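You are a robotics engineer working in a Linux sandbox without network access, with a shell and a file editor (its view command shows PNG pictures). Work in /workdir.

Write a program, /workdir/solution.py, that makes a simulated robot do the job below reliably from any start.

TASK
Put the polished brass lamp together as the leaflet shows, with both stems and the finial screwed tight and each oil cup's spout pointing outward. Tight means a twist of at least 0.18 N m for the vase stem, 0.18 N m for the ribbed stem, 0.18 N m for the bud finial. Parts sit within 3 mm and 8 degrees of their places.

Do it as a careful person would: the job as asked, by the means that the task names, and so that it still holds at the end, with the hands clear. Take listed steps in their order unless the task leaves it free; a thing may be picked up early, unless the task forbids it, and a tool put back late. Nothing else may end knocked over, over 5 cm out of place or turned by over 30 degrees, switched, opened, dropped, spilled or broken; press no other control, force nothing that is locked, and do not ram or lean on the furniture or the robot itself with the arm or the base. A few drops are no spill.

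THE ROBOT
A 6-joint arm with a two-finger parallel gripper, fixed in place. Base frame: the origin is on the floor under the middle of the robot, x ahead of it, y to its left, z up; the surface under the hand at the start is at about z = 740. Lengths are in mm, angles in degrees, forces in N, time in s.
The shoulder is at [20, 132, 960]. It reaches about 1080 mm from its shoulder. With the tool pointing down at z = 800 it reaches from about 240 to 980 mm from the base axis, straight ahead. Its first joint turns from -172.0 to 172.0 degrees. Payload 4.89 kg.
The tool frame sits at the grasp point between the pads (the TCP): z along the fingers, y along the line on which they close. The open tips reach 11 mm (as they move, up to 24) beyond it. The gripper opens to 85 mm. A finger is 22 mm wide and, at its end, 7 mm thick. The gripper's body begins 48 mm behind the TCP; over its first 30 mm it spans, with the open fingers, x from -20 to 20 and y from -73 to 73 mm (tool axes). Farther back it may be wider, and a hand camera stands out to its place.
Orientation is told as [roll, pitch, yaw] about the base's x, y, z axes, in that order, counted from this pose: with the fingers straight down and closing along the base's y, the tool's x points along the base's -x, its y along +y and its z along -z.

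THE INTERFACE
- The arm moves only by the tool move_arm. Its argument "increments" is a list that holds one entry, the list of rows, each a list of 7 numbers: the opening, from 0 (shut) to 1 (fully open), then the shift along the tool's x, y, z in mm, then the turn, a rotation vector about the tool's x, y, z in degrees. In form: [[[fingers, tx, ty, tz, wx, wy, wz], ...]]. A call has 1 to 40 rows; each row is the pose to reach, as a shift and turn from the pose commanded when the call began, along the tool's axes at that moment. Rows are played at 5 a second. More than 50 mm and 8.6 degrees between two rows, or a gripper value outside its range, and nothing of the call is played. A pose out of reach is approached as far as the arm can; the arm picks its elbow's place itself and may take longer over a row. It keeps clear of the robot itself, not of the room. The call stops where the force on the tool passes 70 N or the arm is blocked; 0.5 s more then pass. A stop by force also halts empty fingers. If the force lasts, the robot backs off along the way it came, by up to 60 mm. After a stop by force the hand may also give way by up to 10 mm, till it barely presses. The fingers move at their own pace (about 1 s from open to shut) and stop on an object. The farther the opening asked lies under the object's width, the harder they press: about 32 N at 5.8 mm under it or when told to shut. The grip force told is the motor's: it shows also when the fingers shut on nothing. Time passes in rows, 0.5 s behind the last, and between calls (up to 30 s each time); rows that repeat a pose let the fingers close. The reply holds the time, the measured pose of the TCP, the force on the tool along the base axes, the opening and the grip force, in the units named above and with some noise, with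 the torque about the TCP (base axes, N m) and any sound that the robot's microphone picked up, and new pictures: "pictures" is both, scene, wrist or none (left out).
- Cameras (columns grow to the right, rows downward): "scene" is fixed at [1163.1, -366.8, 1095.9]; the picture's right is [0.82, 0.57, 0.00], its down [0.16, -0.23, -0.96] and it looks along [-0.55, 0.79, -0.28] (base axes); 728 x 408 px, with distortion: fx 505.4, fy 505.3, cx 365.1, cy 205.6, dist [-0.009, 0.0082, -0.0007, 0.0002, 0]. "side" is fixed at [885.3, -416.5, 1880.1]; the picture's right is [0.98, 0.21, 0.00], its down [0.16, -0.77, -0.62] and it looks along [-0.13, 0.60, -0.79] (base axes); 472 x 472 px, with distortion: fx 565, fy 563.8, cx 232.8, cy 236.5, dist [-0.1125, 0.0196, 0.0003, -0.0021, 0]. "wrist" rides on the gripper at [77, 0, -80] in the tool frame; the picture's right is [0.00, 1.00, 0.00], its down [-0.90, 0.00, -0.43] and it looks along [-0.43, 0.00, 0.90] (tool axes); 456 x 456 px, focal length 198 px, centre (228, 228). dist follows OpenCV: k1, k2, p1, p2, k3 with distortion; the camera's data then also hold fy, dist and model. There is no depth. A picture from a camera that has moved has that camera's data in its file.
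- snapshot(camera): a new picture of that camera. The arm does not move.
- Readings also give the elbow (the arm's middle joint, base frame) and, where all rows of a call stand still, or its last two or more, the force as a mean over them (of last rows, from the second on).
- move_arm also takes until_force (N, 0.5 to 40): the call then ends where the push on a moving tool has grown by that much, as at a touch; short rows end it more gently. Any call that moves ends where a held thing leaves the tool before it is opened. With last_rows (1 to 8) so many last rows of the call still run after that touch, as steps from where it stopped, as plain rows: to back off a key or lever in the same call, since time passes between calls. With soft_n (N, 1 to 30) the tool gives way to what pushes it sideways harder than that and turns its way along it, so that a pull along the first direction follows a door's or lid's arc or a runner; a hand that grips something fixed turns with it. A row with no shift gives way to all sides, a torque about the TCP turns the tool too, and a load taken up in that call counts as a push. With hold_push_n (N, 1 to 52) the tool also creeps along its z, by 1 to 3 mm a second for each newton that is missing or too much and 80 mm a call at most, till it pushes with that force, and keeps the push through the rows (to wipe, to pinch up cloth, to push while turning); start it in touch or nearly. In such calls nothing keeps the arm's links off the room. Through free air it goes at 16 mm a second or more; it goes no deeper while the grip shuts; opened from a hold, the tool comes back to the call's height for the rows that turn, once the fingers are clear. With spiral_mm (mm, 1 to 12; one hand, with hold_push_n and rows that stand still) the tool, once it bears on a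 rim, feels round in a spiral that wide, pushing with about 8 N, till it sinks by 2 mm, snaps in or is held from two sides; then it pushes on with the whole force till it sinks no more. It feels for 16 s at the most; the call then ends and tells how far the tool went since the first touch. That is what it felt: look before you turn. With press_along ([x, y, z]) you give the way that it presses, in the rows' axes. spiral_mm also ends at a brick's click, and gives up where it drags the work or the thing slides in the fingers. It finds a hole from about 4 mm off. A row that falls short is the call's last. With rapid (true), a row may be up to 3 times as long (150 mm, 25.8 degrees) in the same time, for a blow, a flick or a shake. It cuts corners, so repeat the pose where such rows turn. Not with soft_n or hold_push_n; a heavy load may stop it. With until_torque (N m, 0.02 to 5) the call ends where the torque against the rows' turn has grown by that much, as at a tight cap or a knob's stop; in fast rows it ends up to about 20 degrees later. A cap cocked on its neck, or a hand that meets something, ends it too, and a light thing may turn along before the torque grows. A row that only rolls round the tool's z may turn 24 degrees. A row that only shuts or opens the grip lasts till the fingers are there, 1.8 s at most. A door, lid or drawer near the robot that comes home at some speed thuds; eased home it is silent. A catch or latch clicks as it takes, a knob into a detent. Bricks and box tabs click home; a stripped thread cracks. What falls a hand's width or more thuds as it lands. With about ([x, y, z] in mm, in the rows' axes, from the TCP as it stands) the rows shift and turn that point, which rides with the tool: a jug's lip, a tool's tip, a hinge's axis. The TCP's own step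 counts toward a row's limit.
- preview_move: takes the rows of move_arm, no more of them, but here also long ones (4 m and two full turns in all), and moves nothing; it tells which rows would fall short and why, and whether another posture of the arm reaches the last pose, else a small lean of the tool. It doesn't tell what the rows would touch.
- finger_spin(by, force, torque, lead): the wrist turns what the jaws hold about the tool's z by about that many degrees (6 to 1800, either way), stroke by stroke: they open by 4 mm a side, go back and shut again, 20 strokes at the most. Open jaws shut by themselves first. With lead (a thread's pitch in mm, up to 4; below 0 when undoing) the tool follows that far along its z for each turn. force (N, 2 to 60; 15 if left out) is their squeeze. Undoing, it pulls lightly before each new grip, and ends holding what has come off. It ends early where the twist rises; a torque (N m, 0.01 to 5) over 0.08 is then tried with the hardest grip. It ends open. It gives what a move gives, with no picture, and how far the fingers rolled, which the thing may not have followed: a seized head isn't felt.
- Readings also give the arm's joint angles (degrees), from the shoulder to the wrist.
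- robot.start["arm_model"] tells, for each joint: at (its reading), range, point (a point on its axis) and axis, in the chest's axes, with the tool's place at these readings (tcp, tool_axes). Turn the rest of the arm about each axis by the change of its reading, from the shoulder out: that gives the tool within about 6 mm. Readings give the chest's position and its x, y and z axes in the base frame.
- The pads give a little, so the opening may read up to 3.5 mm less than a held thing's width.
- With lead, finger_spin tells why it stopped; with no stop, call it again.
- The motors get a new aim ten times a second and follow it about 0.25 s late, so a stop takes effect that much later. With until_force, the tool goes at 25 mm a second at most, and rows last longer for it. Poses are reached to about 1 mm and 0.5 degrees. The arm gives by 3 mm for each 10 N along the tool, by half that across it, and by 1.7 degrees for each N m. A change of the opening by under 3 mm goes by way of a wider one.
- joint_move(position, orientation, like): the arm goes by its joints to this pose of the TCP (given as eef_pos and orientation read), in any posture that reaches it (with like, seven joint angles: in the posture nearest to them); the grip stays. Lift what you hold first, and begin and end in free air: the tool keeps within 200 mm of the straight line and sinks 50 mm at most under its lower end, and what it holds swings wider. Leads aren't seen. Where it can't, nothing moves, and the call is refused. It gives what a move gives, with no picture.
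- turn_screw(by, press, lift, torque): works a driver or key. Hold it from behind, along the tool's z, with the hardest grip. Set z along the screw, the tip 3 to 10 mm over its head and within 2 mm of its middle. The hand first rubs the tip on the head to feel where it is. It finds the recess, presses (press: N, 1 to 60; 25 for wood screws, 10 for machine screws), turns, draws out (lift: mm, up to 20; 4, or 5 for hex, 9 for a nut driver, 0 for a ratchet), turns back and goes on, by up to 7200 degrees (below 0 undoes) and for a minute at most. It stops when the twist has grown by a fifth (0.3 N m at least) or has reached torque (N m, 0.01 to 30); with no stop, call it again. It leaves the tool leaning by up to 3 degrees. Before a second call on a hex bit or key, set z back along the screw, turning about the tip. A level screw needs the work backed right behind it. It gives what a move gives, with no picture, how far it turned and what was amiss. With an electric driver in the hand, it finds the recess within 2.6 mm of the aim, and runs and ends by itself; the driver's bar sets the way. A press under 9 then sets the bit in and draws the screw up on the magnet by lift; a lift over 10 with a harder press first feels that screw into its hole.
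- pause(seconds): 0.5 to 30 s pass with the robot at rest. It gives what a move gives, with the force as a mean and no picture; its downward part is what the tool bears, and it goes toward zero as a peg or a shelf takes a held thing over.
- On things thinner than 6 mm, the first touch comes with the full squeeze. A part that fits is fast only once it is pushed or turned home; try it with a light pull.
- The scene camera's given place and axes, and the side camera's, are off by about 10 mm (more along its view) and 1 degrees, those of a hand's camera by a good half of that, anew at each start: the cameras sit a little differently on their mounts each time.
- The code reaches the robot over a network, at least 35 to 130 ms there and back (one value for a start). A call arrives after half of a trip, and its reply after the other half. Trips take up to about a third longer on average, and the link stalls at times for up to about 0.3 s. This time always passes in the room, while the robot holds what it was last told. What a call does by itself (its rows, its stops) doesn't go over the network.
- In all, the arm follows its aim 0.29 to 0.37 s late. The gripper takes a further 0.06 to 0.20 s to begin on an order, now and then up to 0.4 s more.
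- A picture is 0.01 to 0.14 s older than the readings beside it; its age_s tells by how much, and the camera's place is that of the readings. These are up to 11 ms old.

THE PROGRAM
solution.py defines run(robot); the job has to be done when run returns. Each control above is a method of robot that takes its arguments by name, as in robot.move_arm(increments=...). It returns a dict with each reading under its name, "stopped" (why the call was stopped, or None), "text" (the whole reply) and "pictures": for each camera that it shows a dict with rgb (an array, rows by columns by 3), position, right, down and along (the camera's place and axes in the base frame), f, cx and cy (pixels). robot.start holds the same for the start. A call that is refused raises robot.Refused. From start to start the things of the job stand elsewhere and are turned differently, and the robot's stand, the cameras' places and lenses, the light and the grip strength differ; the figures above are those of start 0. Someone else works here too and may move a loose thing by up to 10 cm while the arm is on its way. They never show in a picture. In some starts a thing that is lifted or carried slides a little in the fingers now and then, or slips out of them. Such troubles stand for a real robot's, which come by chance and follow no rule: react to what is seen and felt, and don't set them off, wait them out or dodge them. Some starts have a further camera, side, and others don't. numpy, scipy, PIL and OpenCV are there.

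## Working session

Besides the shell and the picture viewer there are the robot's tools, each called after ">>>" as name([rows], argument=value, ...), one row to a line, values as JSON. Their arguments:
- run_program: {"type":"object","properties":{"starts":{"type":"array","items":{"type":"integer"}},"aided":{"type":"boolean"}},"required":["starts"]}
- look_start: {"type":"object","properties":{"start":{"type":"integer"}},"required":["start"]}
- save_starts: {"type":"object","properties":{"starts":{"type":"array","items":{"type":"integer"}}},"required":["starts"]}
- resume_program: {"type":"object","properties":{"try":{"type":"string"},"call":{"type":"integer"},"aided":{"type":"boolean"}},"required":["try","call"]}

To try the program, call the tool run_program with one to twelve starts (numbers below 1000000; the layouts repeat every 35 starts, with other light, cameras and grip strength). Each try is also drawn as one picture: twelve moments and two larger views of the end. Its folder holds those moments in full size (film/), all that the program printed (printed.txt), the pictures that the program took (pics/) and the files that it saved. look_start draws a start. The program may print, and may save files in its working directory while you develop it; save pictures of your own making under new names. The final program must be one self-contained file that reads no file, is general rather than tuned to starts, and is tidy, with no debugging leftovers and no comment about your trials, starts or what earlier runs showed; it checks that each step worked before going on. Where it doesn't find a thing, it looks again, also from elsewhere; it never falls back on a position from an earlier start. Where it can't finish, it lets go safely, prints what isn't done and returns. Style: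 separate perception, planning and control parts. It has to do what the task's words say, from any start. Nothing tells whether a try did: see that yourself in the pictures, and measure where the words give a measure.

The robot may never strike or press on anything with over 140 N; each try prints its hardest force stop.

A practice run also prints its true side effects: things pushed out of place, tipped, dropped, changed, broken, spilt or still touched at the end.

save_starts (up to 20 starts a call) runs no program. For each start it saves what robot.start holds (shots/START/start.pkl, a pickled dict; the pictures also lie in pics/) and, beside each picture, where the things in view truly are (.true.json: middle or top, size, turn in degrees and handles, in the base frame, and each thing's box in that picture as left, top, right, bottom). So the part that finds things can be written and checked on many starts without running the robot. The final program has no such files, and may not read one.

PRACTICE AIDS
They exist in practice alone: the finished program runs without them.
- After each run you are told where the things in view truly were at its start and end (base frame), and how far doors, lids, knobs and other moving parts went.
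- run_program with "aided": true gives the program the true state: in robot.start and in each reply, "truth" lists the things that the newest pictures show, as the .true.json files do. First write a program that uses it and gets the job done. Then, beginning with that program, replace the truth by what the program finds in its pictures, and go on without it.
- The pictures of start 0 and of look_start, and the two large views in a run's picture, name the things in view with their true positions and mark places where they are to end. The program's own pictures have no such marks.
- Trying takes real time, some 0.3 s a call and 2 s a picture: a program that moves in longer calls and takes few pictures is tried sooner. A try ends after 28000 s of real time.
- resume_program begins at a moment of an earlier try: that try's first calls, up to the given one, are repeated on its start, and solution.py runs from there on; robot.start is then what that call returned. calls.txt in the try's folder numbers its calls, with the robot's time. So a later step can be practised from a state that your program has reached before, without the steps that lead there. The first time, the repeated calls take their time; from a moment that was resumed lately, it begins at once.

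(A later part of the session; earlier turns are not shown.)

View /workdir/tmp/ends028.png

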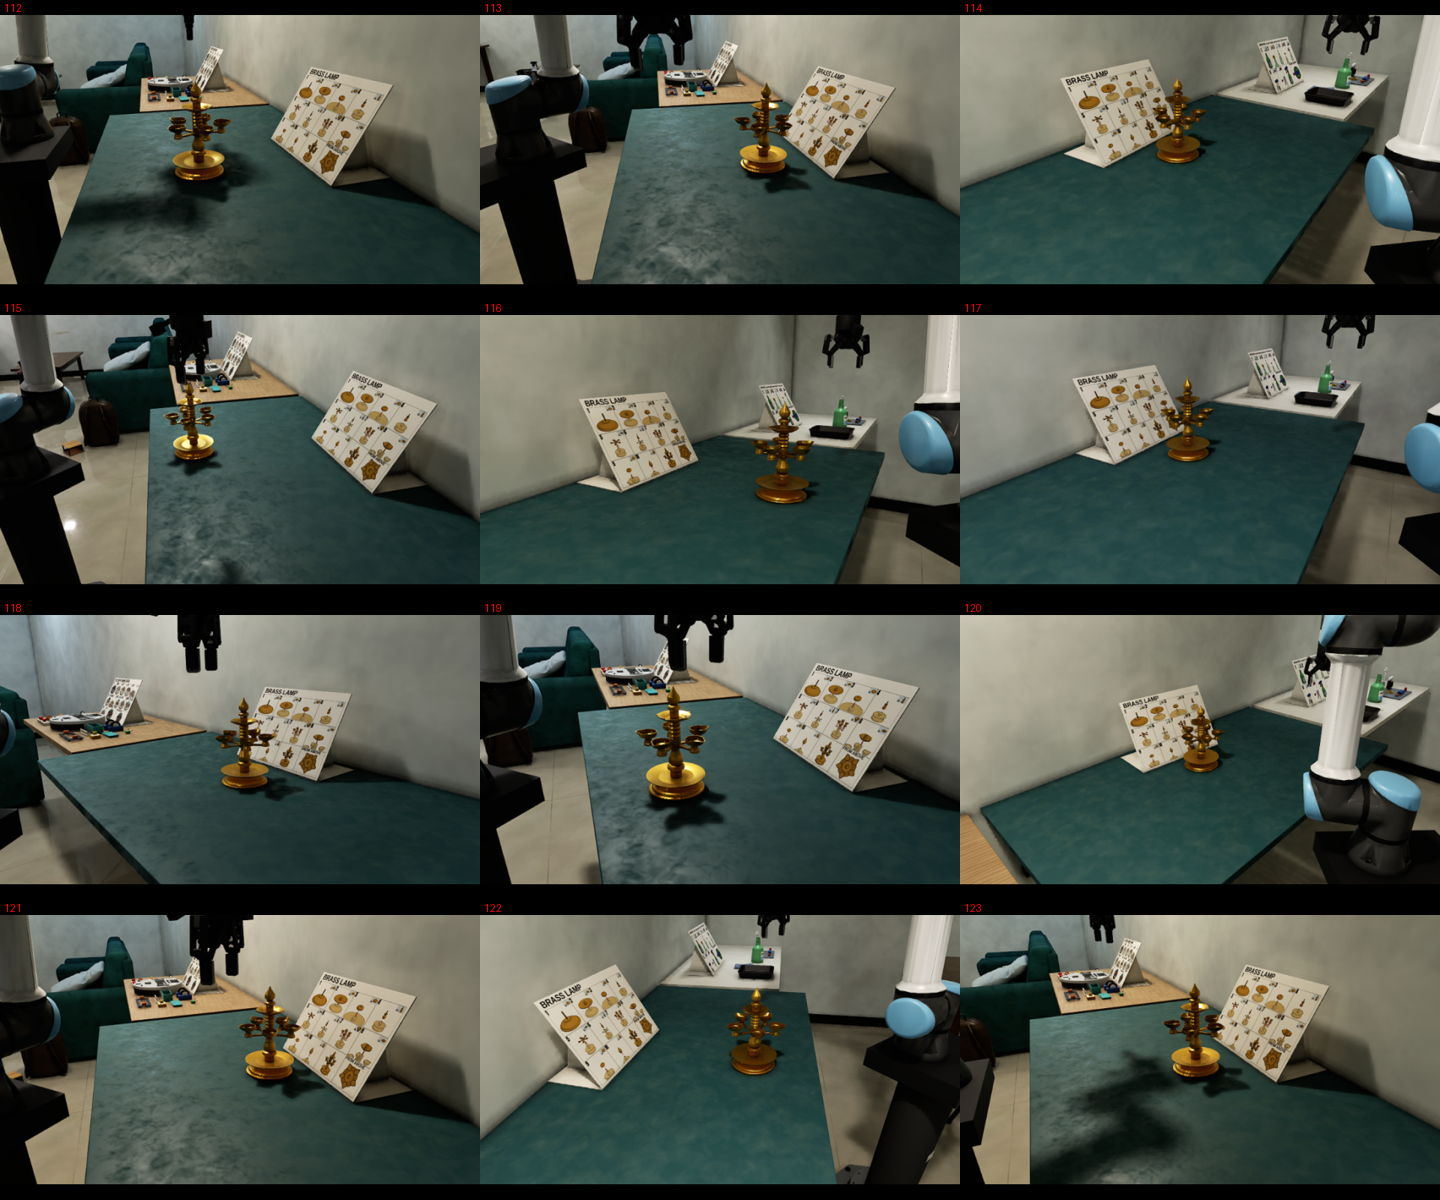

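>>> run_program(starts=[124,125,126,127,128,129,130,131,132,133,134])

```text
start 124: the program ran to its end; ended at 1201 s after 364 calls; force stops 0; side effects: none; picture: runs/029_start124/film.png
truly, at the start (base frame, mm): lamp foot middle [412.0, 249.0, 779.0], turned -108.0 degrees; drip plate middle [236.0, 479.0, 751.0], turned 117.0 degrees; large bead middle [335.0, 702.0, 747.0], turned -48.0 degrees; five-armed ring middle [503.0, 714.0, 751.0], turned -48.0 degrees; oil cup middle [790.0, 21.0, 754.0], turned 8.0 degrees; oil cup middle [740.0, 394.0, 754.0], turned 70.0 degrees; oil cup middle [823.0, 106.0, 754.0], turned 55.0 degrees; oil cup middle [641.0, 349.0, 754.0], turned -28.0 degrees; oil cup middle [830.0, 337.0, 754.0], turned -144.0 degrees; lipped bowl middle [984.0, 114.0, 752.0], turned 12.0 degrees; small bead middle [703.0, 257.0, 746.0], turned -121.0 degrees; vase stem middle [404.0, 651.0, 781.0], turned 147.0 degrees; ribbed stem middle [419.0, 536.0, 785.0], turned 76.0 degrees; bud finial middle [676.0, 447.0, 761.0], turned -75.0 degrees
truly, at the end (base frame, mm): lamp foot middle [420.0, 255.0, 779.0], turned -106.0 degrees; drip plate middle [420.0, 254.0, 783.0], turned 82.0 degrees; large bead middle [420.0, 254.0, 801.0], turned -88.0 degrees; five-armed ring middle [414.0, 253.0, 870.0], turned -74.0 degrees; oil cup middle [487.0, 230.0, 879.0], turned 70.0 degrees; oil cup middle [353.0, 235.0, 879.0], turned -74.0 degrees; oil cup middle [464.0, 309.0, 879.0], turned 142.0 degrees; oil cup middle [418.0, 184.0, 879.0], turned -2.0 degrees; oil cup middle [381.0, 313.0, 879.0], turned -146.0 degrees; lipped bowl middle [420.0, 256.0, 938.0], turned 1.0 degrees; small bead middle [419.0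, 255.0, 956.0], turned -113.0 degrees; vase stem middle [420.0, 255.0, 850.0], turned 90.0 degrees; ribbed stem middle [420.0, 255.0, 926.0], turned 18.0 degrees; bud finial middle [420.0, 255.0, 983.0], turned -126.0 degrees
The vase stem is screwed down to 0.50 N m.
The ribbed stem is screwed down to 0.50 N m.
The bud finial is screwed down to 0.50 N m.
The lamp is together.

start 125: the program ran to its end; ended at 1216 s after 388 calls; force stops 0; side effects: none; picture: runs/029_start125/film.png
truly, at the start (base frame, mm): lamp foot middle [551.0, -19.0, 779.0], turned -6.0 degrees; drip plate middle [687.0, 231.0, 751.0], turned 80.0 degrees; large bead middle [708.0, 98.0, 747.0], turned -1.0 degrees; five-armed ring middle [1044.0, 341.0, 751.0], turned 164.0 degrees; oil cup middle [634.0, -366.0, 754.0], turned -134.0 degrees; oil cup middle [973.0, -343.0, 754.0], turned 11.0 degrees; oil cup middle [563.0, -212.0, 754.0], turned -32.0 degrees; oil cup middle [843.0, -181.0, 754.0], turned 83.0 degrees; oil cup middle [759.0, -265.0, 754.0], turned -17.0 degrees; lipped bowl middle [844.0, 5.0, 752.0], turned 53.0 degrees; small bead middle [706.0, 32.0, 746.0], turned -56.0 degrees; vase stem middle [716.0, 359.0, 781.0], turned -113.0 degrees; ribbed stem middle [830.0, 129.0, 785.0], turned 115.0 degrees; bud finial middle [637.0, -199.0, 761.0], turned 0.0 degrees
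truly, at the end (base frame, mm): lamp foot middle [551.0, -19.0, 779.0], turned -6.0 degrees; drip plate middle [552.0, -19.0, 783.0], turned 51.0 degrees; large bead middle [551.0, -19.0, 801.0], turned -10.0 degrees; five-armed ring middle [557.0, -18.0, 870.0], turned 107.0 degrees; oil cup middle [484.0, 3.0, 879.0], turned -109.0 degrees; oil cup middle [552.0, 51.0, 879.0], turned 178.0 degrees; oil cup middle [509.0, -76.0, 879.0], turned -38.0 degrees; oil cup middle [618.0, 1.0, 879.0], turned 107.0 degrees; oil cup middle [591.0, -77.0, 879.0], turned 35.0 degrees; lipped bowl middle [551.0, -19.0, 938.0], turned 36.0 degrees; small bead middle [550.0, -19.0, 956.0], turned -67.0 degrees; vase stem middle [551.0, -19.0, 850.0], turned -177.0 degrees; ribbed stem middle [551.0, -19.0, 926.0], turned 71.0 degrees; bud finial middle [551.0, -19.0, 983.0], turned -26.0 degrees
The vase stem is screwed down to 0.50 N m.
The ribbed stem is screwed down to 0.50 N m.
The bud finial is screwed down to 0.50 N m.
The lamp is together.

start 126: the program ran to its end; ended at 1278 s after 414 calls; force stops 0; side effects: none; picture: runs/029_start126/film.png
truly, at the start (base frame, mm): lamp foot middle [589.0, 593.0, 779.0], turned 129.0 degrees; drip plate middle [192.0, 523.0, 751.0], turned -45.0 degrees; large bead middle [200.0, 721.0, 747.0], turned 92.0 degrees; five-armed ring middle [444.0, 751.0, 751.0], turned -53.0 degrees; oil cup middle [785.0, 394.0, 754.0], turned 156.0 degrees; oil cup middle [480.0, 485.0, 754.0], turned -22.0 degrees; oil cup middle [653.0, 452.0, 754.0], turned -139.0 degrees; oil cup middle [379.0, 496.0, 754.0], turned 36.0 degrees; oil cup middle [507.0, 373.0, 754.0], turned 43.0 degrees; lipped bowl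 middle [727.0, 272.0, 752.0], turned -166.0 degrees; small bead middle [894.0, 212.0, 746.0], turned 29.0 degrees; vase stem middle [367.0, 888.0, 781.0], turned 10.0 degrees; ribbed stem middle [274.0, 836.0, 785.0], turned -102.0 degrees; bud finial middle [679.0, 129.0, 761.0], turned -29.0 degrees
truly, at the end (base frame, mm): lamp foot middle [589.0, 593.0, 779.0], turned 129.0 degrees; drip plate middle [590.0, 593.0, 783.0], turned -68.0 degrees; large bead middle [589.0, 594.0, 801.0], turned 70.0 degrees; five-armed ring middle [584.0, 590.0, 870.0], turned -56.0 degrees; oil cup middle [614.0, 659.0, 879.0], turned 159.0 degrees; oil cup middle [531.0, 554.0, 879.0], turned -56.0 degrees; oil cup middle [609.0, 526.0, 879.0], turned 15.0 degrees; oil cup middle [660.0, 591.0, 879.0], turned 88.0 degrees; oil cup middle [534.0, 637.0, 879.0], turned -129.0 degrees; lipped bowl middle [589.0, 594.0, 938.0], turned -128.0 degrees; small bead middle [588.0, 593.0, 956.0], turned 57.0 degrees; vase stem middle [589.0, 593.0, 850.0], turned -36.0 degrees; ribbed stem middle [589.0, 593.0, 926.0], turned -155.0 degrees; bud finial middle [589.0, 593.0, 983.0], turned -19.0 degrees
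The vase stem is screwed down to 0.50 N m.
The ribbed stem is screwed down to 0.50 N m.
The bud finial is screwed down to 0.42 N m.
The lamp is together.

start 127: the program ran to its end; ended at 1340 s after 395 calls; force stops 0; side effects: none; picture: runs/029_start127/film.png
truly, at the start (base frame, mm): lamp foot middle [663.0, 588.0, 779.0], turned -70.0 degrees; drip plate middle [372.0, 574.0, 751.0], turned 126.0 degrees; large bead middle [149.0, 488.0, 747.0], turned -96.0 degrees; five-armed ring middle [437.0, 783.0, 751.0], turned -36.0 degrees; oil cup middle [445.0, 461.0, 754.0], turned -62.0 degrees; oil cup middle [748.0, 144.0, 754.0], turned 111.0 degrees; oil cup middle [782.0, 391.0, 754.0], turned -77.0 degrees; oil cup middle [482.0, 315.0, 754.0], turned -21.0 degrees; oil cup middle [580.0, 152.0, 754.0], turned 165.0 degrees; lipped bowl middle [656.0, 322.0, 752.0], turned 7.0 degrees; small bead middle [935.0, 485.0, 746.0], turned 153.0 degrees; vase stem middle [177.0, 754.0, 781.0], turned 102.0 degrees; ribbed stem middle [488.0, 897.0, 785.0], turned -42.0 degrees; bud finial middle [592.0, 397.0, 761.0], turned 39.0 degrees
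truly, at the end (base frame, mm): lamp foot middle [656.0, 582.0, 779.0], turned -71.0 degrees; drip plate middle [656.0, 582.0, 783.0], turned 111.0 degrees; large bead middle [657.0, 583.0, 801.0], turned -126.0 degrees; five-armed ring middle [652.0, 579.0, 870.0], turned -58.0 degrees; oil cup middle [603.0, 627.0, 879.0], turned -130.0 degrees; oil cup middle [727.0, 578.0, 879.0], turned 87.0 degrees; oil cup middle [598.0, 545.0, 879.0], turned -57.0 degrees; oil cup middle [675.0, 514.0, 879.0], turned 15.0 degrees; oil cup middle [683.0, 648.0, 879.0], turned 158.0 degrees; lipped bowl middle [657.0, 583.0, 938.0], turned 17.0 degrees; small bead middle [657.0, 583.0, 956.0], turned 161.0 degrees; vase stem middle [656.0, 582.0, 850.0], turned 38.0 degrees; ribbed stem middle [656.0, 582.0, 926.0], turned -91.0 degrees; bud finial middle [656.0, 582.0, 983.0], turned 15.0 degrees
The vase stem is screwed down to 0.50 N m.
The ribbed stem is screwed down to 0.50 N m.
The bud finial is screwed down to 0.41 N m.
The lamp is together.

start 128: the program ran to its end; ended at 1302 s after 449 calls; force stops 0; side effects: none; picture: runs/029_start128/film.png
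truly, at the start (base frame, mm): lamp foot middle [709.0, 137.0, 779.0], turned -92.0 degrees; drip plate middle [478.0, 130.0, 751.0], turned 134.0 degrees; large bead middle [490.0, 303.0, 747.0], turned 62.0 degrees; five-armed ring middle [743.0, 346.0, 751.0], turned -55.0 degrees; oil cup middle [459.0, -117.0, 754.0], turned 136.0 degrees; oil cup middle [544.0, -283.0, 754.0], turned -153.0 degrees; oil cup middle [859.0, -330.0, 754.0], turned 25.0 degrees; oil cup middle [658.0, 19.0, 754.0], turned -6.0 degrees; oil cup middle [912.0, -138.0, 754.0], turned 131.0 degrees; lipped bowl middle [754.0, -19.0, 752.0], turned -100.0 degrees; small bead middle [586.0, -147.0, 746.0], turned 4.0 degrees; vase stem middle [574.0, 581.0, 781.0], turned -53.0 degrees; ribbed stem middle [775.0, 501.0, 785.0], turned -138.0 degrees; bud finial middle [609.0, -62.0, 761.0], turned -161.0 degrees
truly, at the end (base frame, mm): lamp foot middle [747.0, 104.0, 779.0], turned -91.0 degrees; drip plate middle [748.0, 104.0, 783.0], turned 133.0 degrees; large bead middle [748.0, 104.0, 801.0], turned 35.0 degrees; five-armed ring middle [741.0, 104.0, 870.0], turned -90.0 degrees; oil cup middle [726.0, 172.0, 879.0], turned -162.0 degrees; oil cup middle [677.0, 105.0, 879.0], turned -89.0 degrees; oil cup middle [805.0, 63.0, 879.0], turned 54.0 degrees; oil cup middle [804.0, 146.0, 879.0], turned 125.0 degrees; oil cup middle [726.0, 38.0, 879.0], turned -19.0 degrees; lipped bowl middle [748.0, 104.0, 938.0], turned -86.0 degrees; small bead middle [748.0, 104.0, 956.0], turned 36.0 degrees; vase stem middle [747.0, 104.0, 850.0], turned -119.0 degrees; ribbed stem middle [747.0, 104.0, 926.0], turned 166.0 degrees; bud finial middle [747.0, 104.0, 983.0], turned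 -177.0 degrees
The vase stem is screwed down to 0.50 N m.
The ribbed stem is screwed down to 0.50 N m.
Looking again: the part has slipped in the fingers, or out of them
Looking again: the part has slipped in the fingers, or out of them
The bud finial is screwed down to 0.50 N m.
The lamp is together.

start 129: the program ran to its end; ended at 1379 s after 509 calls; force stops 0; side effects: none; picture: runs/029_start129/film.png
truly, at the start (base frame, mm): lamp foot middle [563.0, 469.0, 779.0], turned 20.0 degrees; drip plate middle [267.0, 540.0, 751.0], turned -42.0 degrees; large bead middle [156.0, 679.0, 747.0], turned -6.0 degrees; five-armed ring middle [455.0, 642.0, 751.0], turned -56.0 degrees; oil cup middle [680.0, 127.0, 754.0], turned 28.0 degrees; oil cup middle [522.0, 266.0, 754.0], turned 149.0 degrees; oil cup middle [475.0, 123.0, 754.0], turned -64.0 degrees; oil cup middle [336.0, 407.0, 754.0], turned -50.0 degrees; oil cup middle [624.0, 70.0, 754.0], turned 147.0 degrees; lipped bowl middle [833.0, 232.0, 752.0], turned 35.0 degrees; small bead middle [574.0, 207.0, 746.0], turned -60.0 degrees; vase stem middle [123.0, 606.0, 781.0], turned 158.0 degrees; ribbed stem middle [352.0, 750.0, 785.0], turned 98.0 degrees; bud finial middle [893.0, 423.0, 761.0], turned 91.0 degrees
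truly, at the end (base frame, mm): lamp foot middle [563.0, 469.0, 779.0], turned 20.0 degrees; drip plate middle [563.0, 470.0, 783.0], turned -67.0 degrees; large bead middle [562.0, 469.0, 801.0], turned -37.0 degrees; five-armed ring middle [558.0, 466.0, 870.0], turned -60.0 degrees; oil cup middle [633.0, 463.0, 879.0], turned 84.0 degrees; oil cup middle [511.0, 517.0, 879.0], turned -132.0 degrees; oil cup middle [503.0, 435.0, 879.0], turned -60.0 degrees; oil cup middle [577.0, 401.0, 879.0], turned 12.0 degrees; oil cup middle [592.0, 534.0, 879.0], turned 156.0 degrees; lipped bowl middle [563.0, 470.0, 938.0], turned 87.0 degrees; small bead middle [563.0, 469.0, 956.0], turned -42.0 degrees; vase stem middle [563.0, 469.0, 850.0], turned 95.0 degrees; ribbed stem middle [563.0, 469.0, 926.0], turned 45.0 degrees; bud finial middle [563.0, 469.0, 983.0], turned 70.0 degrees
Looking again: the bud finial is not where it was
Looking again: the bud finial is not where it was
The vase stem is screwed down to 0.50 N m.
The ribbed stem is screwed down to 0.50 N m.
Looking again: the part has slipped in the fingers, or out of them
The bud finial is screwed down to 0.47 N m.
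The lamp is together.

start 130: the program ran to its end; ended at 2199 s after 932 calls; force stops 0; side effects: none; picture: runs/029_start130/film.png
truly, at the start (base frame, mm): lamp foot middle [501.0, 488.0, 779.0], turned 42.0 degrees; drip plate middle [332.0, 632.0, 751.0], turned -44.0 degrees; large bead middle [433.0, 933.0, 747.0], turned 20.0 degrees; five-armed ring middle [538.0, 727.0, 751.0], turned -52.0 degrees; oil cup middle [731.0, 428.0, 754.0], turned -75.0 degrees; oil cup middle [590.0, 341.0, 754.0], turned 96.0 degrees; oil cup middle [618.0, 548.0, 754.0], turned -32.0 degrees; oil cup middle [711.0, 597.0, 754.0], turned 129.0 degrees; oil cup middle [981.0, 334.0, 754.0], turned 165.0 degrees; lipped bowl middle [897.0, 413.0, 752.0], turned -31.0 degrees; small bead middle [779.0, 237.0, 746.0], turned 65.0 degrees; vase stem middle [219.0, 748.0, 781.0], turned 48.0 degrees; ribbed stem middle [364.0, 459.0, 785.0], turned -14.0 degrees; bud finial middle [848.0, 233.0, 761.0], turned 146.0 degrees
truly, at the end (base frame, mm): lamp foot middle [502.0, 487.0, 779.0], turned 41.0 degrees; drip plate middle [502.0, 487.0, 783.0], turned -66.0 degrees; large bead middle [502.0, 487.0, 801.0], turned -7.0 degrees; five-armed ring middle [496.0, 483.0, 870.0], turned -54.0 degrees; oil cup middle [444.0, 446.0, 879.0], turned -56.0 degrees; oil cup middle [572.0, 487.0, 879.0], turned 90.0 degrees; oil cup middle [522.0, 420.0, 879.0], turned 18.0 degrees; oil cup middle [445.0, 529.0, 879.0], turned -127.0 degrees; oil cup middle [523.0, 554.0, 879.0], turned 162.0 degrees; lipped bowl middle [502.0, 488.0, 938.0], turned 21.0 degrees; small bead middle [502.0, 488.0, 956.0], turned 5.0 degrees; vase stem middle [502.0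, 487.0, 850.0], turned -10.0 degrees; ribbed stem middle [502.0, 487.0, 926.0], turned -50.0 degrees; bud finial middle [445.0, 441.0, 898.0], turned 117.0 degrees
Looking again: the part has slipped in the fingers, or out of them
The vase stem is screwed down to 0.50 N m.
The ribbed stem is screwed down to 0.50 N m.
Looking again: the part has slipped in the fingers, or out of them
Looking again: the part has slipped in the fingers, or out of them
Looking again: the bud finial did not come to the end of its thread
Looking again: the bud finial did not come to the end of its thread
Looking again: the bud finial did not come to the end of its thread
Looking again: the bud finial did not come to the end of its thread
Looking again: the bud finial did not come to the end of its thread
Looking again: the bud finial did not come to the end of its thread
Looking again: the bud finial did not come to the end of its thread
Looking again: the bud finial did not come to the end of its thread
Looking again: the bud finial did not come to the end of its thread
Looking again: the bud finial did not come to the end of its thread
Looking again: the bud finial did not come to the end of its thread
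Looking again: the bud finial did not come to the end of its thread
Looking again: the bud finial did not come to the end of its thread
Looking again: the bud finial did not come to the end of its thread
Not tightened or not checked: bud finial

start 131: the program ran to its end; ended at 1180 s after 361 calls; force stops 0; side effects: none; picture: runs/029_start131/film.png
truly, at the start (base frame, mm): lamp foot middle [651.0, 481.0, 779.0], turned 45.0 degrees; drip plate middle [308.0, 510.0, 751.0], turned 5.0 degrees; large bead middle [371.0, 888.0, 747.0], turned 20.0 degrees; five-armed ring middle [485.0, 667.0, 751.0], turned 131.0 degrees; oil cup middle [473.0, 380.0, 754.0], turned 61.0 degrees; oil cup middle [615.0, 232.0, 754.0], turned 121.0 degrees; oil cup middle [544.0, 157.0, 754.0], turned 179.0 degrees; oil cup middle [819.0, 287.0, 754.0], turned 36.0 degrees; oil cup middle [533.0, 291.0, 754.0], turned 117.0 degrees; lipped bowl middle [943.0, 240.0, 752.0], turned 176.0 degrees; small bead middle [689.0, 363.0, 746.0], turned 77.0 degrees; vase stem middle [308.0, 832.0, 781.0], turned 157.0 degrees; ribbed stem middle [216.0, 615.0, 785.0], turned -53.0 degrees; bud finial middle [773.0, 401.0, 761.0], turned -98.0 degrees
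truly, at the end (base frame, mm): lamp foot middle [651.0, 480.0, 779.0], turned 44.0 degrees; drip plate middle [652.0, 481.0, 783.0], turned -12.0 degrees; large bead middle [651.0, 481.0, 801.0], turned -33.0 degrees; five-armed ring middle [658.0, 479.0, 870.0], turned 77.0 degrees; oil cup middle [658.0, 410.0, 879.0], turned 5.0 degrees; oil cup middle [689.0, 541.0, 879.0], turned 149.0 degrees; oil cup middle [606.0, 534.0, 879.0], turned -141.0 degrees; oil cup middle [721.0, 465.0, 879.0], turned 76.0 degrees; oil cup middle [587.0, 453.0, 879.0], turned -68.0 degrees; lipped bowl middle [652.0, 481.0, 938.0], turned -136.0 degrees; small bead middle [652.0, 481.0, 956.0], turned 79.0 degrees; vase stem middle [651.0, 480.0, 850.0], turned 91.0 degrees; ribbed stem middle [651.0, 480.0, 926.0], turned -112.0 degrees; bud finial middle [651.0, 480.0, 983.0], turned -123.0 degrees
The vase stem is screwed down to 0.50 N m.
The ribbed stem is screwed down to 0.50 N m.
The bud finial is screwed down to 0.50 N m.
The lamp is together.

start 132: the program ran to its end; ended at 1553 s after 689 calls; force stops 0; side effects: none; picture: runs/029_start132/film.png
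truly, at the start (base frame, mm): lamp foot middle [605.0, 500.0, 779.0], turned 43.0 degrees; drip plate middle [331.0, 454.0, 751.0], turned 132.0 degrees; large bead middle [229.0, 838.0, 747.0], turned 127.0 degrees; five-armed ring middle [490.0, 680.0, 751.0], turned 82.0 degrees; oil cup middle [681.0, 403.0, 754.0], turned -40.0 degrees; oil cup middle [470.0, 275.0, 754.0], turned 49.0 degrees; oil cup middle [847.0, 183.0, 754.0], turned -30.0 degrees; oil cup middle [470.0, 397.0, 754.0], turned -86.0 degrees; oil cup middle [602.0, 171.0, 754.0], turned -171.0 degrees; lipped bowl middle [807.0, 372.0, 752.0], turned -92.0 degrees; small bead middle [932.0, 156.0, 746.0], turned -125.0 degrees; vase stem middle [428.0, 889.0, 781.0], turned 91.0 degrees; ribbed stem middle [694.0, 637.0, 785.0], turned 94.0 degrees; bud finial middle [888.0, 452.0, 761.0], turned -140.0 degrees
truly, at the end (base frame, mm): lamp foot middle [605.0, 500.0, 779.0], turned 43.0 degrees; drip plate middle [605.0, 499.0, 783.0], turned 121.0 degrees; large bead middle [605.0, 500.0, 801.0], turned 102.0 degrees; five-armed ring middle [611.0, 498.0, 870.0], turned 86.0 degrees; oil cup middle [629.0, 302.0, 754.0], turned 122.0 degrees; oil cup middle [470.0, 275.0, 754.0], turned 49.0 degrees; oil cup middle [847.0, 183.0, 754.0], turned -30.0 degrees; oil cup middle [470.0, 397.0, 754.0], turned -86.0 degrees; oil cup middle [602.0, 171.0, 754.0], turned -171.0 degrees; lipped bowl middle [807.0, 372.0, 752.0], turned -92.0 degrees; small bead middle [932.0, 156.0, 746.0], turned -125.0 degrees; vase stem middle [605.0, 500.0, 850.0], turned 38.0 degrees; ribbed stem middle [561.0, 622.0, 754.0], turned 19.0 degrees; bud finial middle [727.0, 273.0, 761.0], turned -147.0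 degrees
Looking again: the large bead is not under the hand
The vase stem is screwed down to 0.50 N m.
Looking again: the ribbed stem did not come to the end of its thread
Looking again: the ribbed stem did not come to the end of its thread
Looking again: the ribbed stem did not come to the end of its thread
Looking again: the ribbed stem did not come to the end of its thread
Looking again: the ribbed stem did not come to the end of its thread
Looking again: the ribbed stem did not come to the end of its thread
Looking again: the ribbed stem did not come to the end of its thread
Looking again: the ribbed stem did not come to the end of its thread
Looking again: the ribbed stem did not come to the end of its thread
Looking again: the ribbed stem did not come to the end of its thread
Looking again: the ribbed stem did not come to the end of its thread
Looking again: the ribbed stem did not come to the end of its thread
Looking again: the ribbed stem did not come to the end of its thread
Looking again: the ribbed stem did not come to the end of its thread
Not put on: oil cup, oil cup, oil cup, oil cup, oil cup, lipped bowl, small bead, bud finial
Not tightened or not checked: ribbed stem

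start 133: the program ran to its end; ended at 1233 s after 371 calls; force stops 0; side effects: none; picture: runs/029_start133/film.png
truly, at the start (base frame, mm): lamp foot middle [236.0, 399.0, 779.0], turned 56.0 degrees; drip plate middle [449.0, 301.0, 751.0], turned -41.0 degrees; large bead middle [323.0, 503.0, 747.0], turned -173.0 degrees; five-armed ring middle [88.0, 659.0, 751.0], turned 66.0 degrees; oil cup middle [583.0, 209.0, 754.0], turned -35.0 degrees; oil cup middle [688.0, 64.0, 754.0], turned -103.0 degrees; oil cup middle [872.0, 154.0, 754.0], turned -122.0 degrees; oil cup middle [564.0, 477.0, 754.0], turned -45.0 degrees; oil cup middle [920.0, 290.0, 754.0], turned -176.0 degrees; lipped bowl middle [750.0, 283.0, 752.0], turned -54.0 degrees; small bead middle [750.0, 139.0, 746.0], turned -137.0 degrees; vase stem middle [350.0, 639.0, 781.0], turned -98.0 degrees; ribbed stem middle [489.0, 458.0, 785.0], turned -53.0 degrees; bud finial middle [691.0, 224.0, 761.0], turned -167.0 degrees
truly, at the end (base frame, mm): lamp foot middle [238.0, 404.0, 779.0], turned 55.0 degrees; drip plate middle [239.0, 404.0, 783.0], turned -12.0 degrees; large bead middle [239.0, 404.0, 801.0], turned -173.0 degrees; five-armed ring middle [240.0, 398.0, 870.0], turned 27.0 degrees; oil cup middle [270.0, 340.0, 879.0], turned 27.0 degrees; oil cup middle [175.0, 436.0, 879.0], turned -117.0 degrees; oil cup middle [249.0, 473.0, 879.0], turned 171.0 degrees; oil cup middle [188.0, 354.0, 879.0], turned -45.0 degrees; oil cup middle [307.0, 415.0, 879.0], turned 99.0 degrees; lipped bowl middle [239.0, 404.0, 938.0], turned -42.0 degrees; small bead middle [239.0, 404.0, 956.0], turned -91.0 degrees; vase stem middle [238.0, 404.0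, 850.0], turned -127.0 degrees; ribbed stem middle [238.0, 404.0, 926.0], turned -72.0 degrees; bud finial middle [238.0, 404.0, 983.0], turned -158.0 degrees
The vase stem is screwed down to 0.40 N m.
The ribbed stem is screwed down to 0.44 N m.
Looking again: something has been moved near the oil cup
The bud finial is screwed down to 0.34 N m.
The lamp is together.

start 134: the program ran to its end; ended at 1299 s after 406 calls; force stops 0; side effects: none; picture: runs/029_start134/film.png
truly, at the start (base frame, mm): lamp foot middle [687.0, 490.0, 779.0], turned 110.0 degrees; drip plate middle [249.0, 510.0, 751.0], turned -25.0 degrees; large bead middle [566.0, 397.0, 747.0], turned 3.0 degrees; five-armed ring middle [513.0, 646.0, 751.0], turned 97.0 degrees; oil cup middle [599.0, 218.0, 754.0], turned -77.0 degrees; oil cup middle [657.0, 158.0, 754.0], turned -176.0 degrees; oil cup middle [939.0, 23.0, 754.0], turned -53.0 degrees; oil cup middle [684.0, 283.0, 754.0], turned -144.0 degrees; oil cup middle [1041.0, 118.0, 754.0], turned -44.0 degrees; lipped bowl middle [819.0, 352.0, 752.0], turned -81.0 degrees; small bead middle [954.0, 273.0, 746.0], turned -4.0 degrees; vase stem middle [325.0, 698.0, 781.0], turned 95.0 degrees; ribbed stem middle [440.0, 787.0, 785.0], turned 44.0 degrees; bud finial middle [1012.0, 442.0, 761.0], turned 124.0 degrees
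truly, at the end (base frame, mm): lamp foot middle [687.0, 490.0, 779.0], turned 108.0 degrees; drip plate middle [687.0, 490.0, 783.0], turned -55.0 degrees; large bead middle [687.0, 490.0, 801.0], turned 0.0 degrees; five-armed ring middle [693.0, 490.0, 870.0], turned 80.0 degrees; oil cup middle [623.0, 460.0, 879.0], turned -64.0 degrees; oil cup middle [720.0, 553.0, 879.0], turned 152.0 degrees; oil cup middle [696.0, 421.0, 879.0], turned 9.0 degrees; oil cup middle [637.0, 541.0, 879.0], turned -136.0 degrees; oil cup middle [756.0, 479.0, 879.0], turned 80.0 degrees; lipped bowl middle [687.0, 490.0, 938.0], turned -61.0 degrees; small bead middle [687.0, 491.0, 956.0], turned 17.0 degrees; vase stem middle [687.0, 490.0, 850.0], turned 41.0 degrees; ribbed stem middle [687.0, 490.0, 926.0], turned -6.0 degrees; bud finial middle [687.0, 490.0, 983.0], turned 104.0 degrees
The vase stem is screwed down to 0.50 N m.
The ribbed stem is screwed down to 0.45 N m.
The bud finial is screwed down to 0.36 N m.
The lamp is together.
```

```bash
cd /workdir && for s in 130 132; do echo == $s; grep -n finger_spin runs/029_start$s/calls.txt | head -16 | cut -d: -f2- | tr '\n' ';'; echo; done; echo; sed -n 145,200p runs/029_start132/calls.txt | awk '{printf "%s:%s:%s ", $1,$2,substr($4,1,4)}'; echo; ls runs/029_start132/pics/*.png | xargs -n1 basename | tr '\n' ' ' | sed 's/_wrist.png//g'; echo; ls runs/029_start132/film; cat tools/mont.py; cat dev/x_trace.py dev/x_quiet.py dev/debug.py
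```

```text
== 130
177 479.7 s finger_spin;178 531.0 s finger_spin;223 697.4 s finger_spin;224 746.0 s finger_spin;505 1352.1 s finger_spin;506 1354.4 s finger_spin;507 1356.7 s finger_spin;508 1359.0 s finger_spin;509 1361.2 s finger_spin;510 1363.5 s finger_spin;511 1365.8 s finger_spin;512 1368.1 s finger_spin;537 1414.8 s finger_spin;538 1417.1 s finger_spin;539 1419.4 s finger_spin;540 1421.6 s finger_spin;
== 132
173 446.8 s finger_spin;174 506.4 s finger_spin;221 609.4 s finger_spin;222 611.6 s finger_spin;223 613.8 s finger_spin;224 616.0 s finger_spin;225 618.2 s finger_spin;226 620.4 s finger_spin;227 622.6 s finger_spin;228 624.8 s finger_spin;253 672.1 s finger_spin;254 674.3 s finger_spin;255 676.5 s finger_spin;256 678.7 s finger_spin;257 680.9 s finger_spin;258 683.1 s finger_spin;

145:323.2:move 146:324.6:move 147:325.9:move 148:327.2:move 149:328.5:move 150:332.4:move 151:337.0:move 152:338.7:move 153:340.4:move 154:342.2:move 155:344.1:move 156:344.2:snap 157:347.7:move 158:347.8:snap 159:350.1:move 160:351.6:move 161:351.6:snap 162:356.6:move 163:357.9:move 164:359.6:move 165:361.3:move 166:368.6:move 167:370.3:move 168:371.6:move 169:372.9:move 170:374.3:move 171:375.6:move 172:378.1:move 173:446.8:fing 174:506.4:fing 175:507.9:move 176:510.4:move 177:512.3:move 178:514.2:move 179:514.2:snap 180:516.8:move 181:516.9:snap 182:519.1:move 183:521.6:move 184:521.6:snap 185:523.8:move 186:525.1:move 187:526.8:move 188:528.5:move 189:533.6:move 190:535.0:move 191:536.3:move 192:540.6:move 193:543.5:move 194:545.6:move 195:547.3:move 196:549.1:move 197:551.0:move 198:551.0:snap 199:555.5:move 200:555.6:snap 
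000_scene.png 000_side.png 000 001 003 006 008 010 013 016 018 021 024 026 029 031 034 036 039 041 044 047 050 053 056 059 062 065 080 084 097 103 115 118 133 135 139 143 145 148 150 152 154 156 158 161 163 165 168 190 192 195 216 218 221 236 238 240 244 273 275 277 279 281 283 285 287 289 306 308 311 313 315 317 319 321 323 344 346 348 350 352 355 357 359 361 378 380 382 384 386 388 390 392 394 396 399 401 403 405 407 424 426 428 430 432 434 436 438 441 460 462 464 466 469 471 473 475 477 500 502 504 506 508 510 512 514 516 532 534 536 538 540 542 544 546 548 566 568 570 572 574 576 578 580 582 584 587 589 606 608 610 612 614 616 618 620 622 645 647 649 651 653 655 657 659 661 679 681 683 685 687 689 691 693 695 715 717 719 721 723 725 727 729 731 
00_0s.png
01_47s.png
02_86s.png
03_152s.png
04_217s.png
05_308s.png
06_534s.png
07_737s.png
08_958s.png
09_1183s.png
10_1385s.png
11_1553s.png
import pickle,sys,numpy as np,cv2
def load(s): return pickle.load(open(f'/workdir/shots/{s}/start.pkl','rb'))
def mont(ims,cols,path,labels=None):
    h=max(i.shape[0] for i in ims);w=max(i.shape[1] for i in ims)
    rows=(len(ims)+cols-1)//cols
    M=np.zeros((rows*h,cols*w,3),np.uint8)
    for k,i in enumerate(ims):
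        i=np.ascontiguousarray(i).copy()
        if i.ndim==2: i=np.dstack([i]*3)
        if labels: cv2.putText(i,str(labels[k]),(5,18),0,0.6,(255,0,255),2)
        M[k//cols*h:k//cols*h+i.shape[0],k%cols*w:k%cols*w+i.shape[1]]=i
    cv2.imwrite(path,M[...,::-1])
def _dev_setup():
    global MOST_SETBACKS
    MOST_SETBACKS = 7
    _S['trace'] = True
import builtins as _b
_LOG = open('log.txt', 'w')
def print(*a, **k):
    _b.print(*a, **k, file=_LOG, flush=True)
    s = ' '.join(map(str, a))
    if s.startswith(('Looking', 'The ', 'Not ', 'Stop', 'Trace', 'cpu')): _b.print(s[:1500] if s.startswith('Trace') else s[:100])


# ---------------- dev only ----------------
import pickle as _pk, time as _time, traceback as _tb
np.set_printoptions(precision=2, suppress=True, linewidth=200)
_KINDS = {k.name: k for k in ORDER}
_VIEWS = []
_S = dict(job=None, truth=None)
def _truth_part(t):
    k = _KINDS[t['name']]; c = np.array(t['centre'], float)
    yaw = t['yaw'] + {'oil cup': -90, 'five-armed ring': -90, 'lipped bowl': 54}.get(k.name, 0)
    if k is CUP: c = c - 4.5 * heading(np.array(float(yaw)))
    if k is RING: c = c - 6.3 * heading(np.array(float(yaw)))
    c[2] = t['foot_top_z'][0]
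    return c, yaw, t['tilt']
def _match(part):
    T = [t for t in (_S['truth'] or []) if t['name'] == part.kind.name]
    return min(T, key=lambda t: np.linalg.norm(np.array(t['centre']) - part.middle())) if T else None
def _err(part):
    t = _match(part)
    if not t: return ''
    if t['tilt'] > 15 or part.tipped:
        c = part.pose.apply(np.array([[4.5 * (part.kind is CUP), 0, part.kind.height / 2]]))[0]
        return f"err {c - t['centre']} tilt {part.pose.tilt:.0f} true {t['tilt']}"
    c, yaw, tilt = _truth_part(t)
    return f"err {part.pose.p - c}" + (f" yaw {wrap(part.pose.yaw - yaw, part.kind.period):.1f}" if part.kind.period else '') + (f" tilt {tilt}" if tilt else '')
def _big(part):
    t = _match(part)
    if not t: return False
    if t['tilt'] > 15 or part.tipped: return abs(part.pose.tilt - t['tilt']) > 5
    c, yaw, tilt = _truth_part(t)
    return np.linalg.norm(c - part.pose.p) > 2.5 or abs(tilt - part.pose.tilt) > 2.5
def _held(job): return Part(job.load.kind, job.arm.pose.then(job.load.pose))
def _now(): return _S['job'].arm.reading['t']
_SKIP = ('t:', 'eef', 'orient', 'contact', 'wrist_t', 'width', 'gripper_f', 'joint', 'elbow', 'chest', 'truth')
def _extra(r): return ' | '.join(l.split(';')[0] for l in r['text'].split('\n') if not l.startswith(_SKIP + ('mean', 'joints allow')))[:300]
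def _patch(cls, name, before=None, after=None):
    f = getattr(cls, name) if cls else globals()[name]
    def g(*a, **k):
        if before: before(*a, **k)
        r = f(*a, **k)
        if after: after(r, *a, **k)
        return r
    if cls: setattr(cls, name, g)
    else: globals()[name] = g
def _after_call(r, arm, control, **k):
    rd = arm.reading; job = _S['job']
    if rd.get('truth'): _S['truth'] = rd['truth']
    ex = _extra(rd)
    if control != 'move_arm' or (rd['stopped'] and 'as much as was asked' not in rd['stopped']) or 'heard' in ex or 'reach' in ex or 'spiral_mm' in k:
        print(f"      [{rd['t']}] {control} {rd['eef_pos']} w {rd['width']} F {rd['contact_force']} {ex}")
    if job and job.load and _S.get('trace') and (arm.width < 5 or _big(_held(job))):
        print(f"      [{rd['t']}] held w {rd['width']} z {_held(job).pose.p[2]-TABLE:.1f} {_err(_held(job))}")
_call = Arm.call
def _logged_call(arm, control, **k):
    try: _call(arm, control, **k)
    finally: _after_call(None, arm, control, **k)
Arm.call = _logged_call
_move = Arm.move
def _logged_move(arm, *w, **k):
    try: _move(arm, *w, **k)
    except Setback as s:
        if 'short' in str(s): print('SHORT', arm.pose.p, [x.p for x in w], arm.reading['text'][:900])
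        raise
Arm.move = _logged_move
def _picture(self):
    r = self.robot.snapshot(camera='wrist')
    if r.get('truth'): _S['truth'] = r['truth']
    if hasattr(_S['job'], 'load'): _VIEWS.append(dict(t=_now(), picture=r['pictures']['wrist'], hand=tuple(self.pose), width=self.width, truth=r.get('truth'),
                       stage=[f.name for f in _tb.extract_stack()[-9:-1] if f.name != 'g'], mount=_S['job'].mount,
                       parts=[(p.kind.name, tuple(p.pose)) for p in _S['job'].others()],
                       load=_S['job'].load and (_S['job'].load.kind.name, tuple(_S['job'].load.pose))))
    return r['pictures']['wrist']
Arm.picture = _picture
_patch(Job, '__init__', before=lambda job, robot: _S.update(job=job))
def _show_survey(r, job):
    print(f"[{_now()}] survey done, {len(_VIEWS)} pictures, leaflet {job.table.leaflet.pose.p} {job.table.leaflet.pose.yaw:.0f}")
    for p in job.loose:
        if id(p) not in _S.setdefault('seen', {}): _S['seen'][id(p)] = p; print('    ', p.kind.name, p.pose.p, _err(p))
_patch(Job, 'survey', after=_show_survey)
_patch(None, 'fit_mount', after=lambda r, *a: print('mount', r.mount, r.support, r.pose.p))
_patch(None, 'fit_outline', after=lambda r, *a, **k: _S.update(fit=r))
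def _fit(): f = _S['fit']; return f"support {f.support:.2f}/{f.count}"
_patch(Job, 'locate', after=lambda r, job, part: print(f"[{_now()}] located {part.kind.name} {part.pose.p} {_fit()} {_err(part)}"))
def _lean(R): return np.degrees(np.arcsin(R[2, 0]))
_patch(Job, 'squeeze', after=lambda r, job, part, grasp: print(f"[{_now()}]   grip w {job.arm.width}/{grasp.width:.0f} F {job.arm.reading['gripper_force']} tilt {_lean(grasp.pose.R):.0f}>{_lean(grasp.setting):.0f} gap {grasp.gap:.1f} roll {roll_of(grasp.pose):.0f} hover {_fit()} {_S['fit'].pose.p-part.pose.p}"))
_patch(Job, 'insert', after=lambda r, job: print(f"[{_now()}]   inserted {_held(job).pose.p - r[0].p} {_err(_held(job))}"))
_patch(Job, 'set_down', after=lambda r, job: print(f"[{_now()}]   set down {job.loose[-1].pose.p} {_err(job.loose[-1])}"))
_patch(Job, 'measure_ring', after=lambda r, job: print(f"[{_now()}]   ring {job.ring.pose.p-job.lamp[0].pose.p} {_fit()} {_err(job.ring)}"))
_patch(Job, 'follow_lamp', after=lambda r, job, v, tol: print(f"[{_now()}]   lamp {r} {_fit()} fit {_S['fit'].pose.p-job.lamp[0].pose.p} {wrap(_S['fit'].pose.yaw-job.lamp[0].pose.yaw):.1f} {_err(job.lamp[0])}"))
_patch(Job, 'turn_error', after=lambda r, job, p: print(f"[{_now()}]   {p.kind.name} turned {r and round(r,1)} nominal {_err(p)}"))
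_run = run
def run(robot):
    t0 = _time.process_time()
    try:
        _dev_setup()
        _run(robot)
    except _Stop:
        pass
    except Exception:
        print(_tb.format_exc())
    print('cpu', round(_time.process_time() - t0), 'sim', _now(), 'setbacks', _S['job'].setbacks)
    _pk.dump(_VIEWS, open('views.pkl', 'wb'))
class _Stop(Exception): pass
def _stop(*a, **k): raise _Stop()
def _dev_setup(): pass
```

View /workdir/runs/029_start132/film.png

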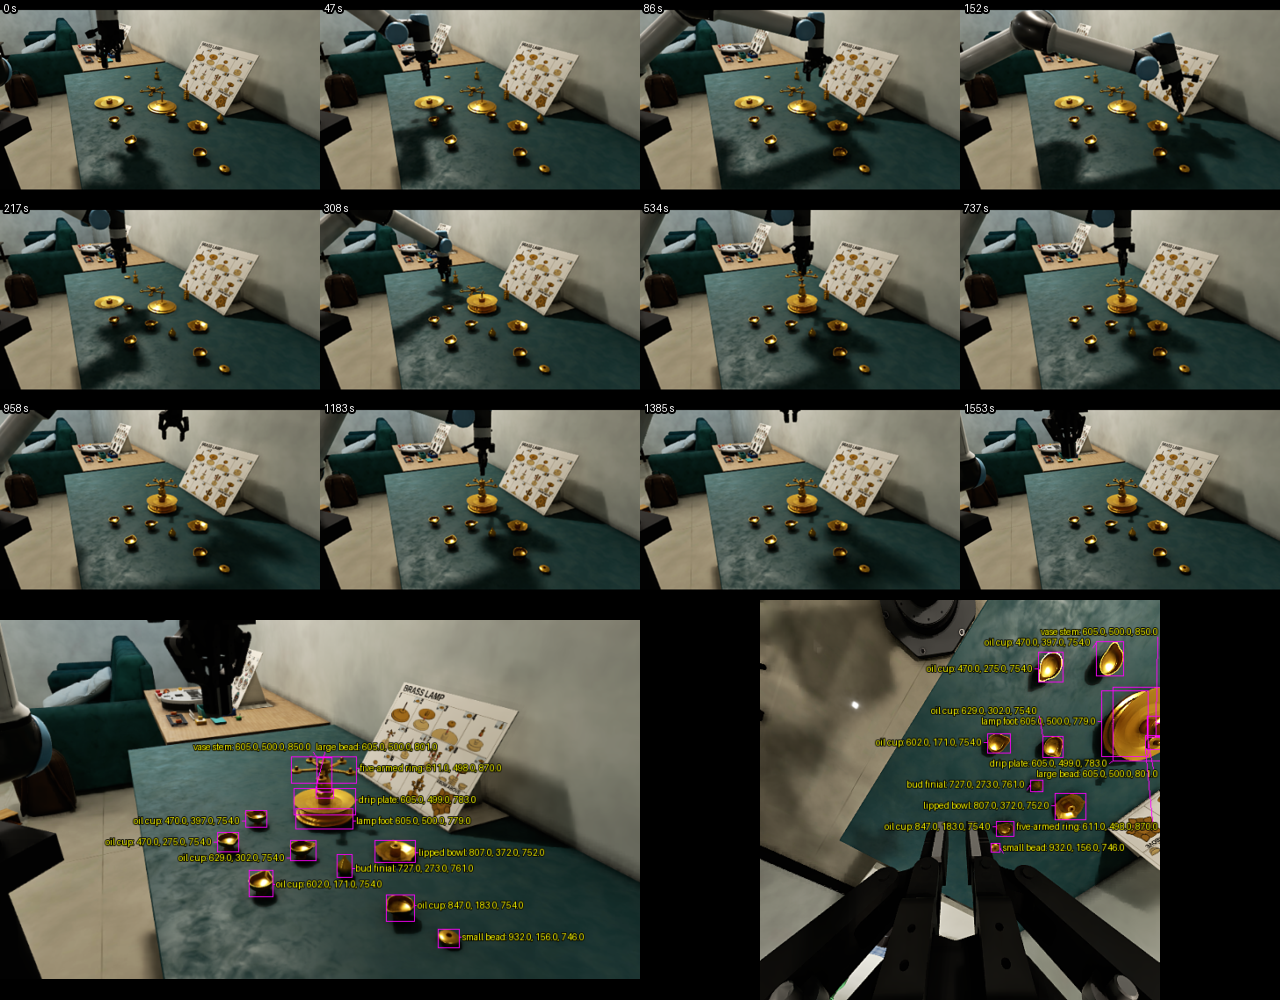

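```bash
cd /workdir && sed -n 200,222p runs/029_start132/calls.txt | awk '{printf "%s:%s:%s ", $1,$2,substr($4,1,4)}'; echo; echo; sed -n 440,506p runs/029_start130/calls.txt | awk '{printf "%s:%s:%s ", $1,$2,substr($4,1,4)}'; echo; ls runs/029_start130/pics/*.png | xargs -n1 basename | sed 's/_wrist.png//g' | awk '$1>470 && $1<600' | tr '\n' ' '; echo; grep -h -B1 -A3 "inserted" runs/02[0-6]_*/log.txt | grep -i "inserted" | awk '{print}' | sed 's/.*inserted //' | awk -F'[][]' '{split($2,a," "); print a[3]}' | sort -n | awk '{printf "%d ", $1}' | tr ' ' '\n' | uniq -c | tr '\n' ';'; echo; grep -h "held w" runs/02[0-6]_*/log.txt | awk '$4>5' | wc -l
```

```text
200:555.6:snap 201:559.3:move 202:559.3:snap 203:561.6:move 204:565.2:move 205:565.3:snap 206:570.3:move 207:571.5:move 208:572.8:move 209:574.5:move 210:576.2:move 211:580.0:move 212:581.2:move 213:583.7:move 214:592.6:move 215:594.1:move 216:595.2:move 217:597.1:move 218:600.4:move 219:605.3:move 220:606.6:move 221:609.4:fing 222:611.6:fing 

440:1212.1:snap 441:1214.5:move 442:1214.6:snap 443:1216.9:move 444:1217.0:snap 445:1222.7:move 446:1222.7:snap 447:1225.2:move 448:1225.3:snap 449:1229.9:move 450:1230.0:snap 451:1233.4:move 452:1233.5:snap 453:1235.3:move 454:1235.4:snap 455:1240.0:move 456:1240.1:snap 457:1242.3:move 458:1246.3:move 459:1246.4:snap 460:1248.6:move 461:1249.9:move 462:1251.9:move 463:1253.7:move 464:1258.5:move 465:1260.2:move 466:1261.6:move 467:1263.0:move 468:1264.3:move 469:1265.7:move 470:1267.1:move 471:1268.5:move 472:1272.3:move 473:1274.5:move 474:1276.3:move 475:1278.2:move 476:1280.1:move 477:1280.2:snap 478:1284.1:move 479:1284.2:snap 480:1287.0:move 481:1288.5:move 482:1288.6:snap 483:1292.2:move 484:1293.6:move 485:1295.0:move 486:1296.4:move 487:1297.8:move 488:1299.7:move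 489:1301.5:move 490:1309.3:move 491:1310.5:move 492:1312.8:move 493:1328.2:move 494:1330.8:move 495:1333.2:move 496:1335.8:move 497:1337.2:move 498:1338.7:move 499:1342.3:move 500:1343.7:move 501:1345.1:move 502:1346.5:move 503:1347.8:move 504:1349.2:move 505:1352.1:fing 506:1354.4:fing 
471 473 476 487 489 491 493 495 497 499 501 503 505 507 510 529 531 534 569 571 573 575 577 579 581 584 586 
    206 0;      2 1;      1 2;     16 4;     29 5;      1 6;     20 7;      3 8;
45
```

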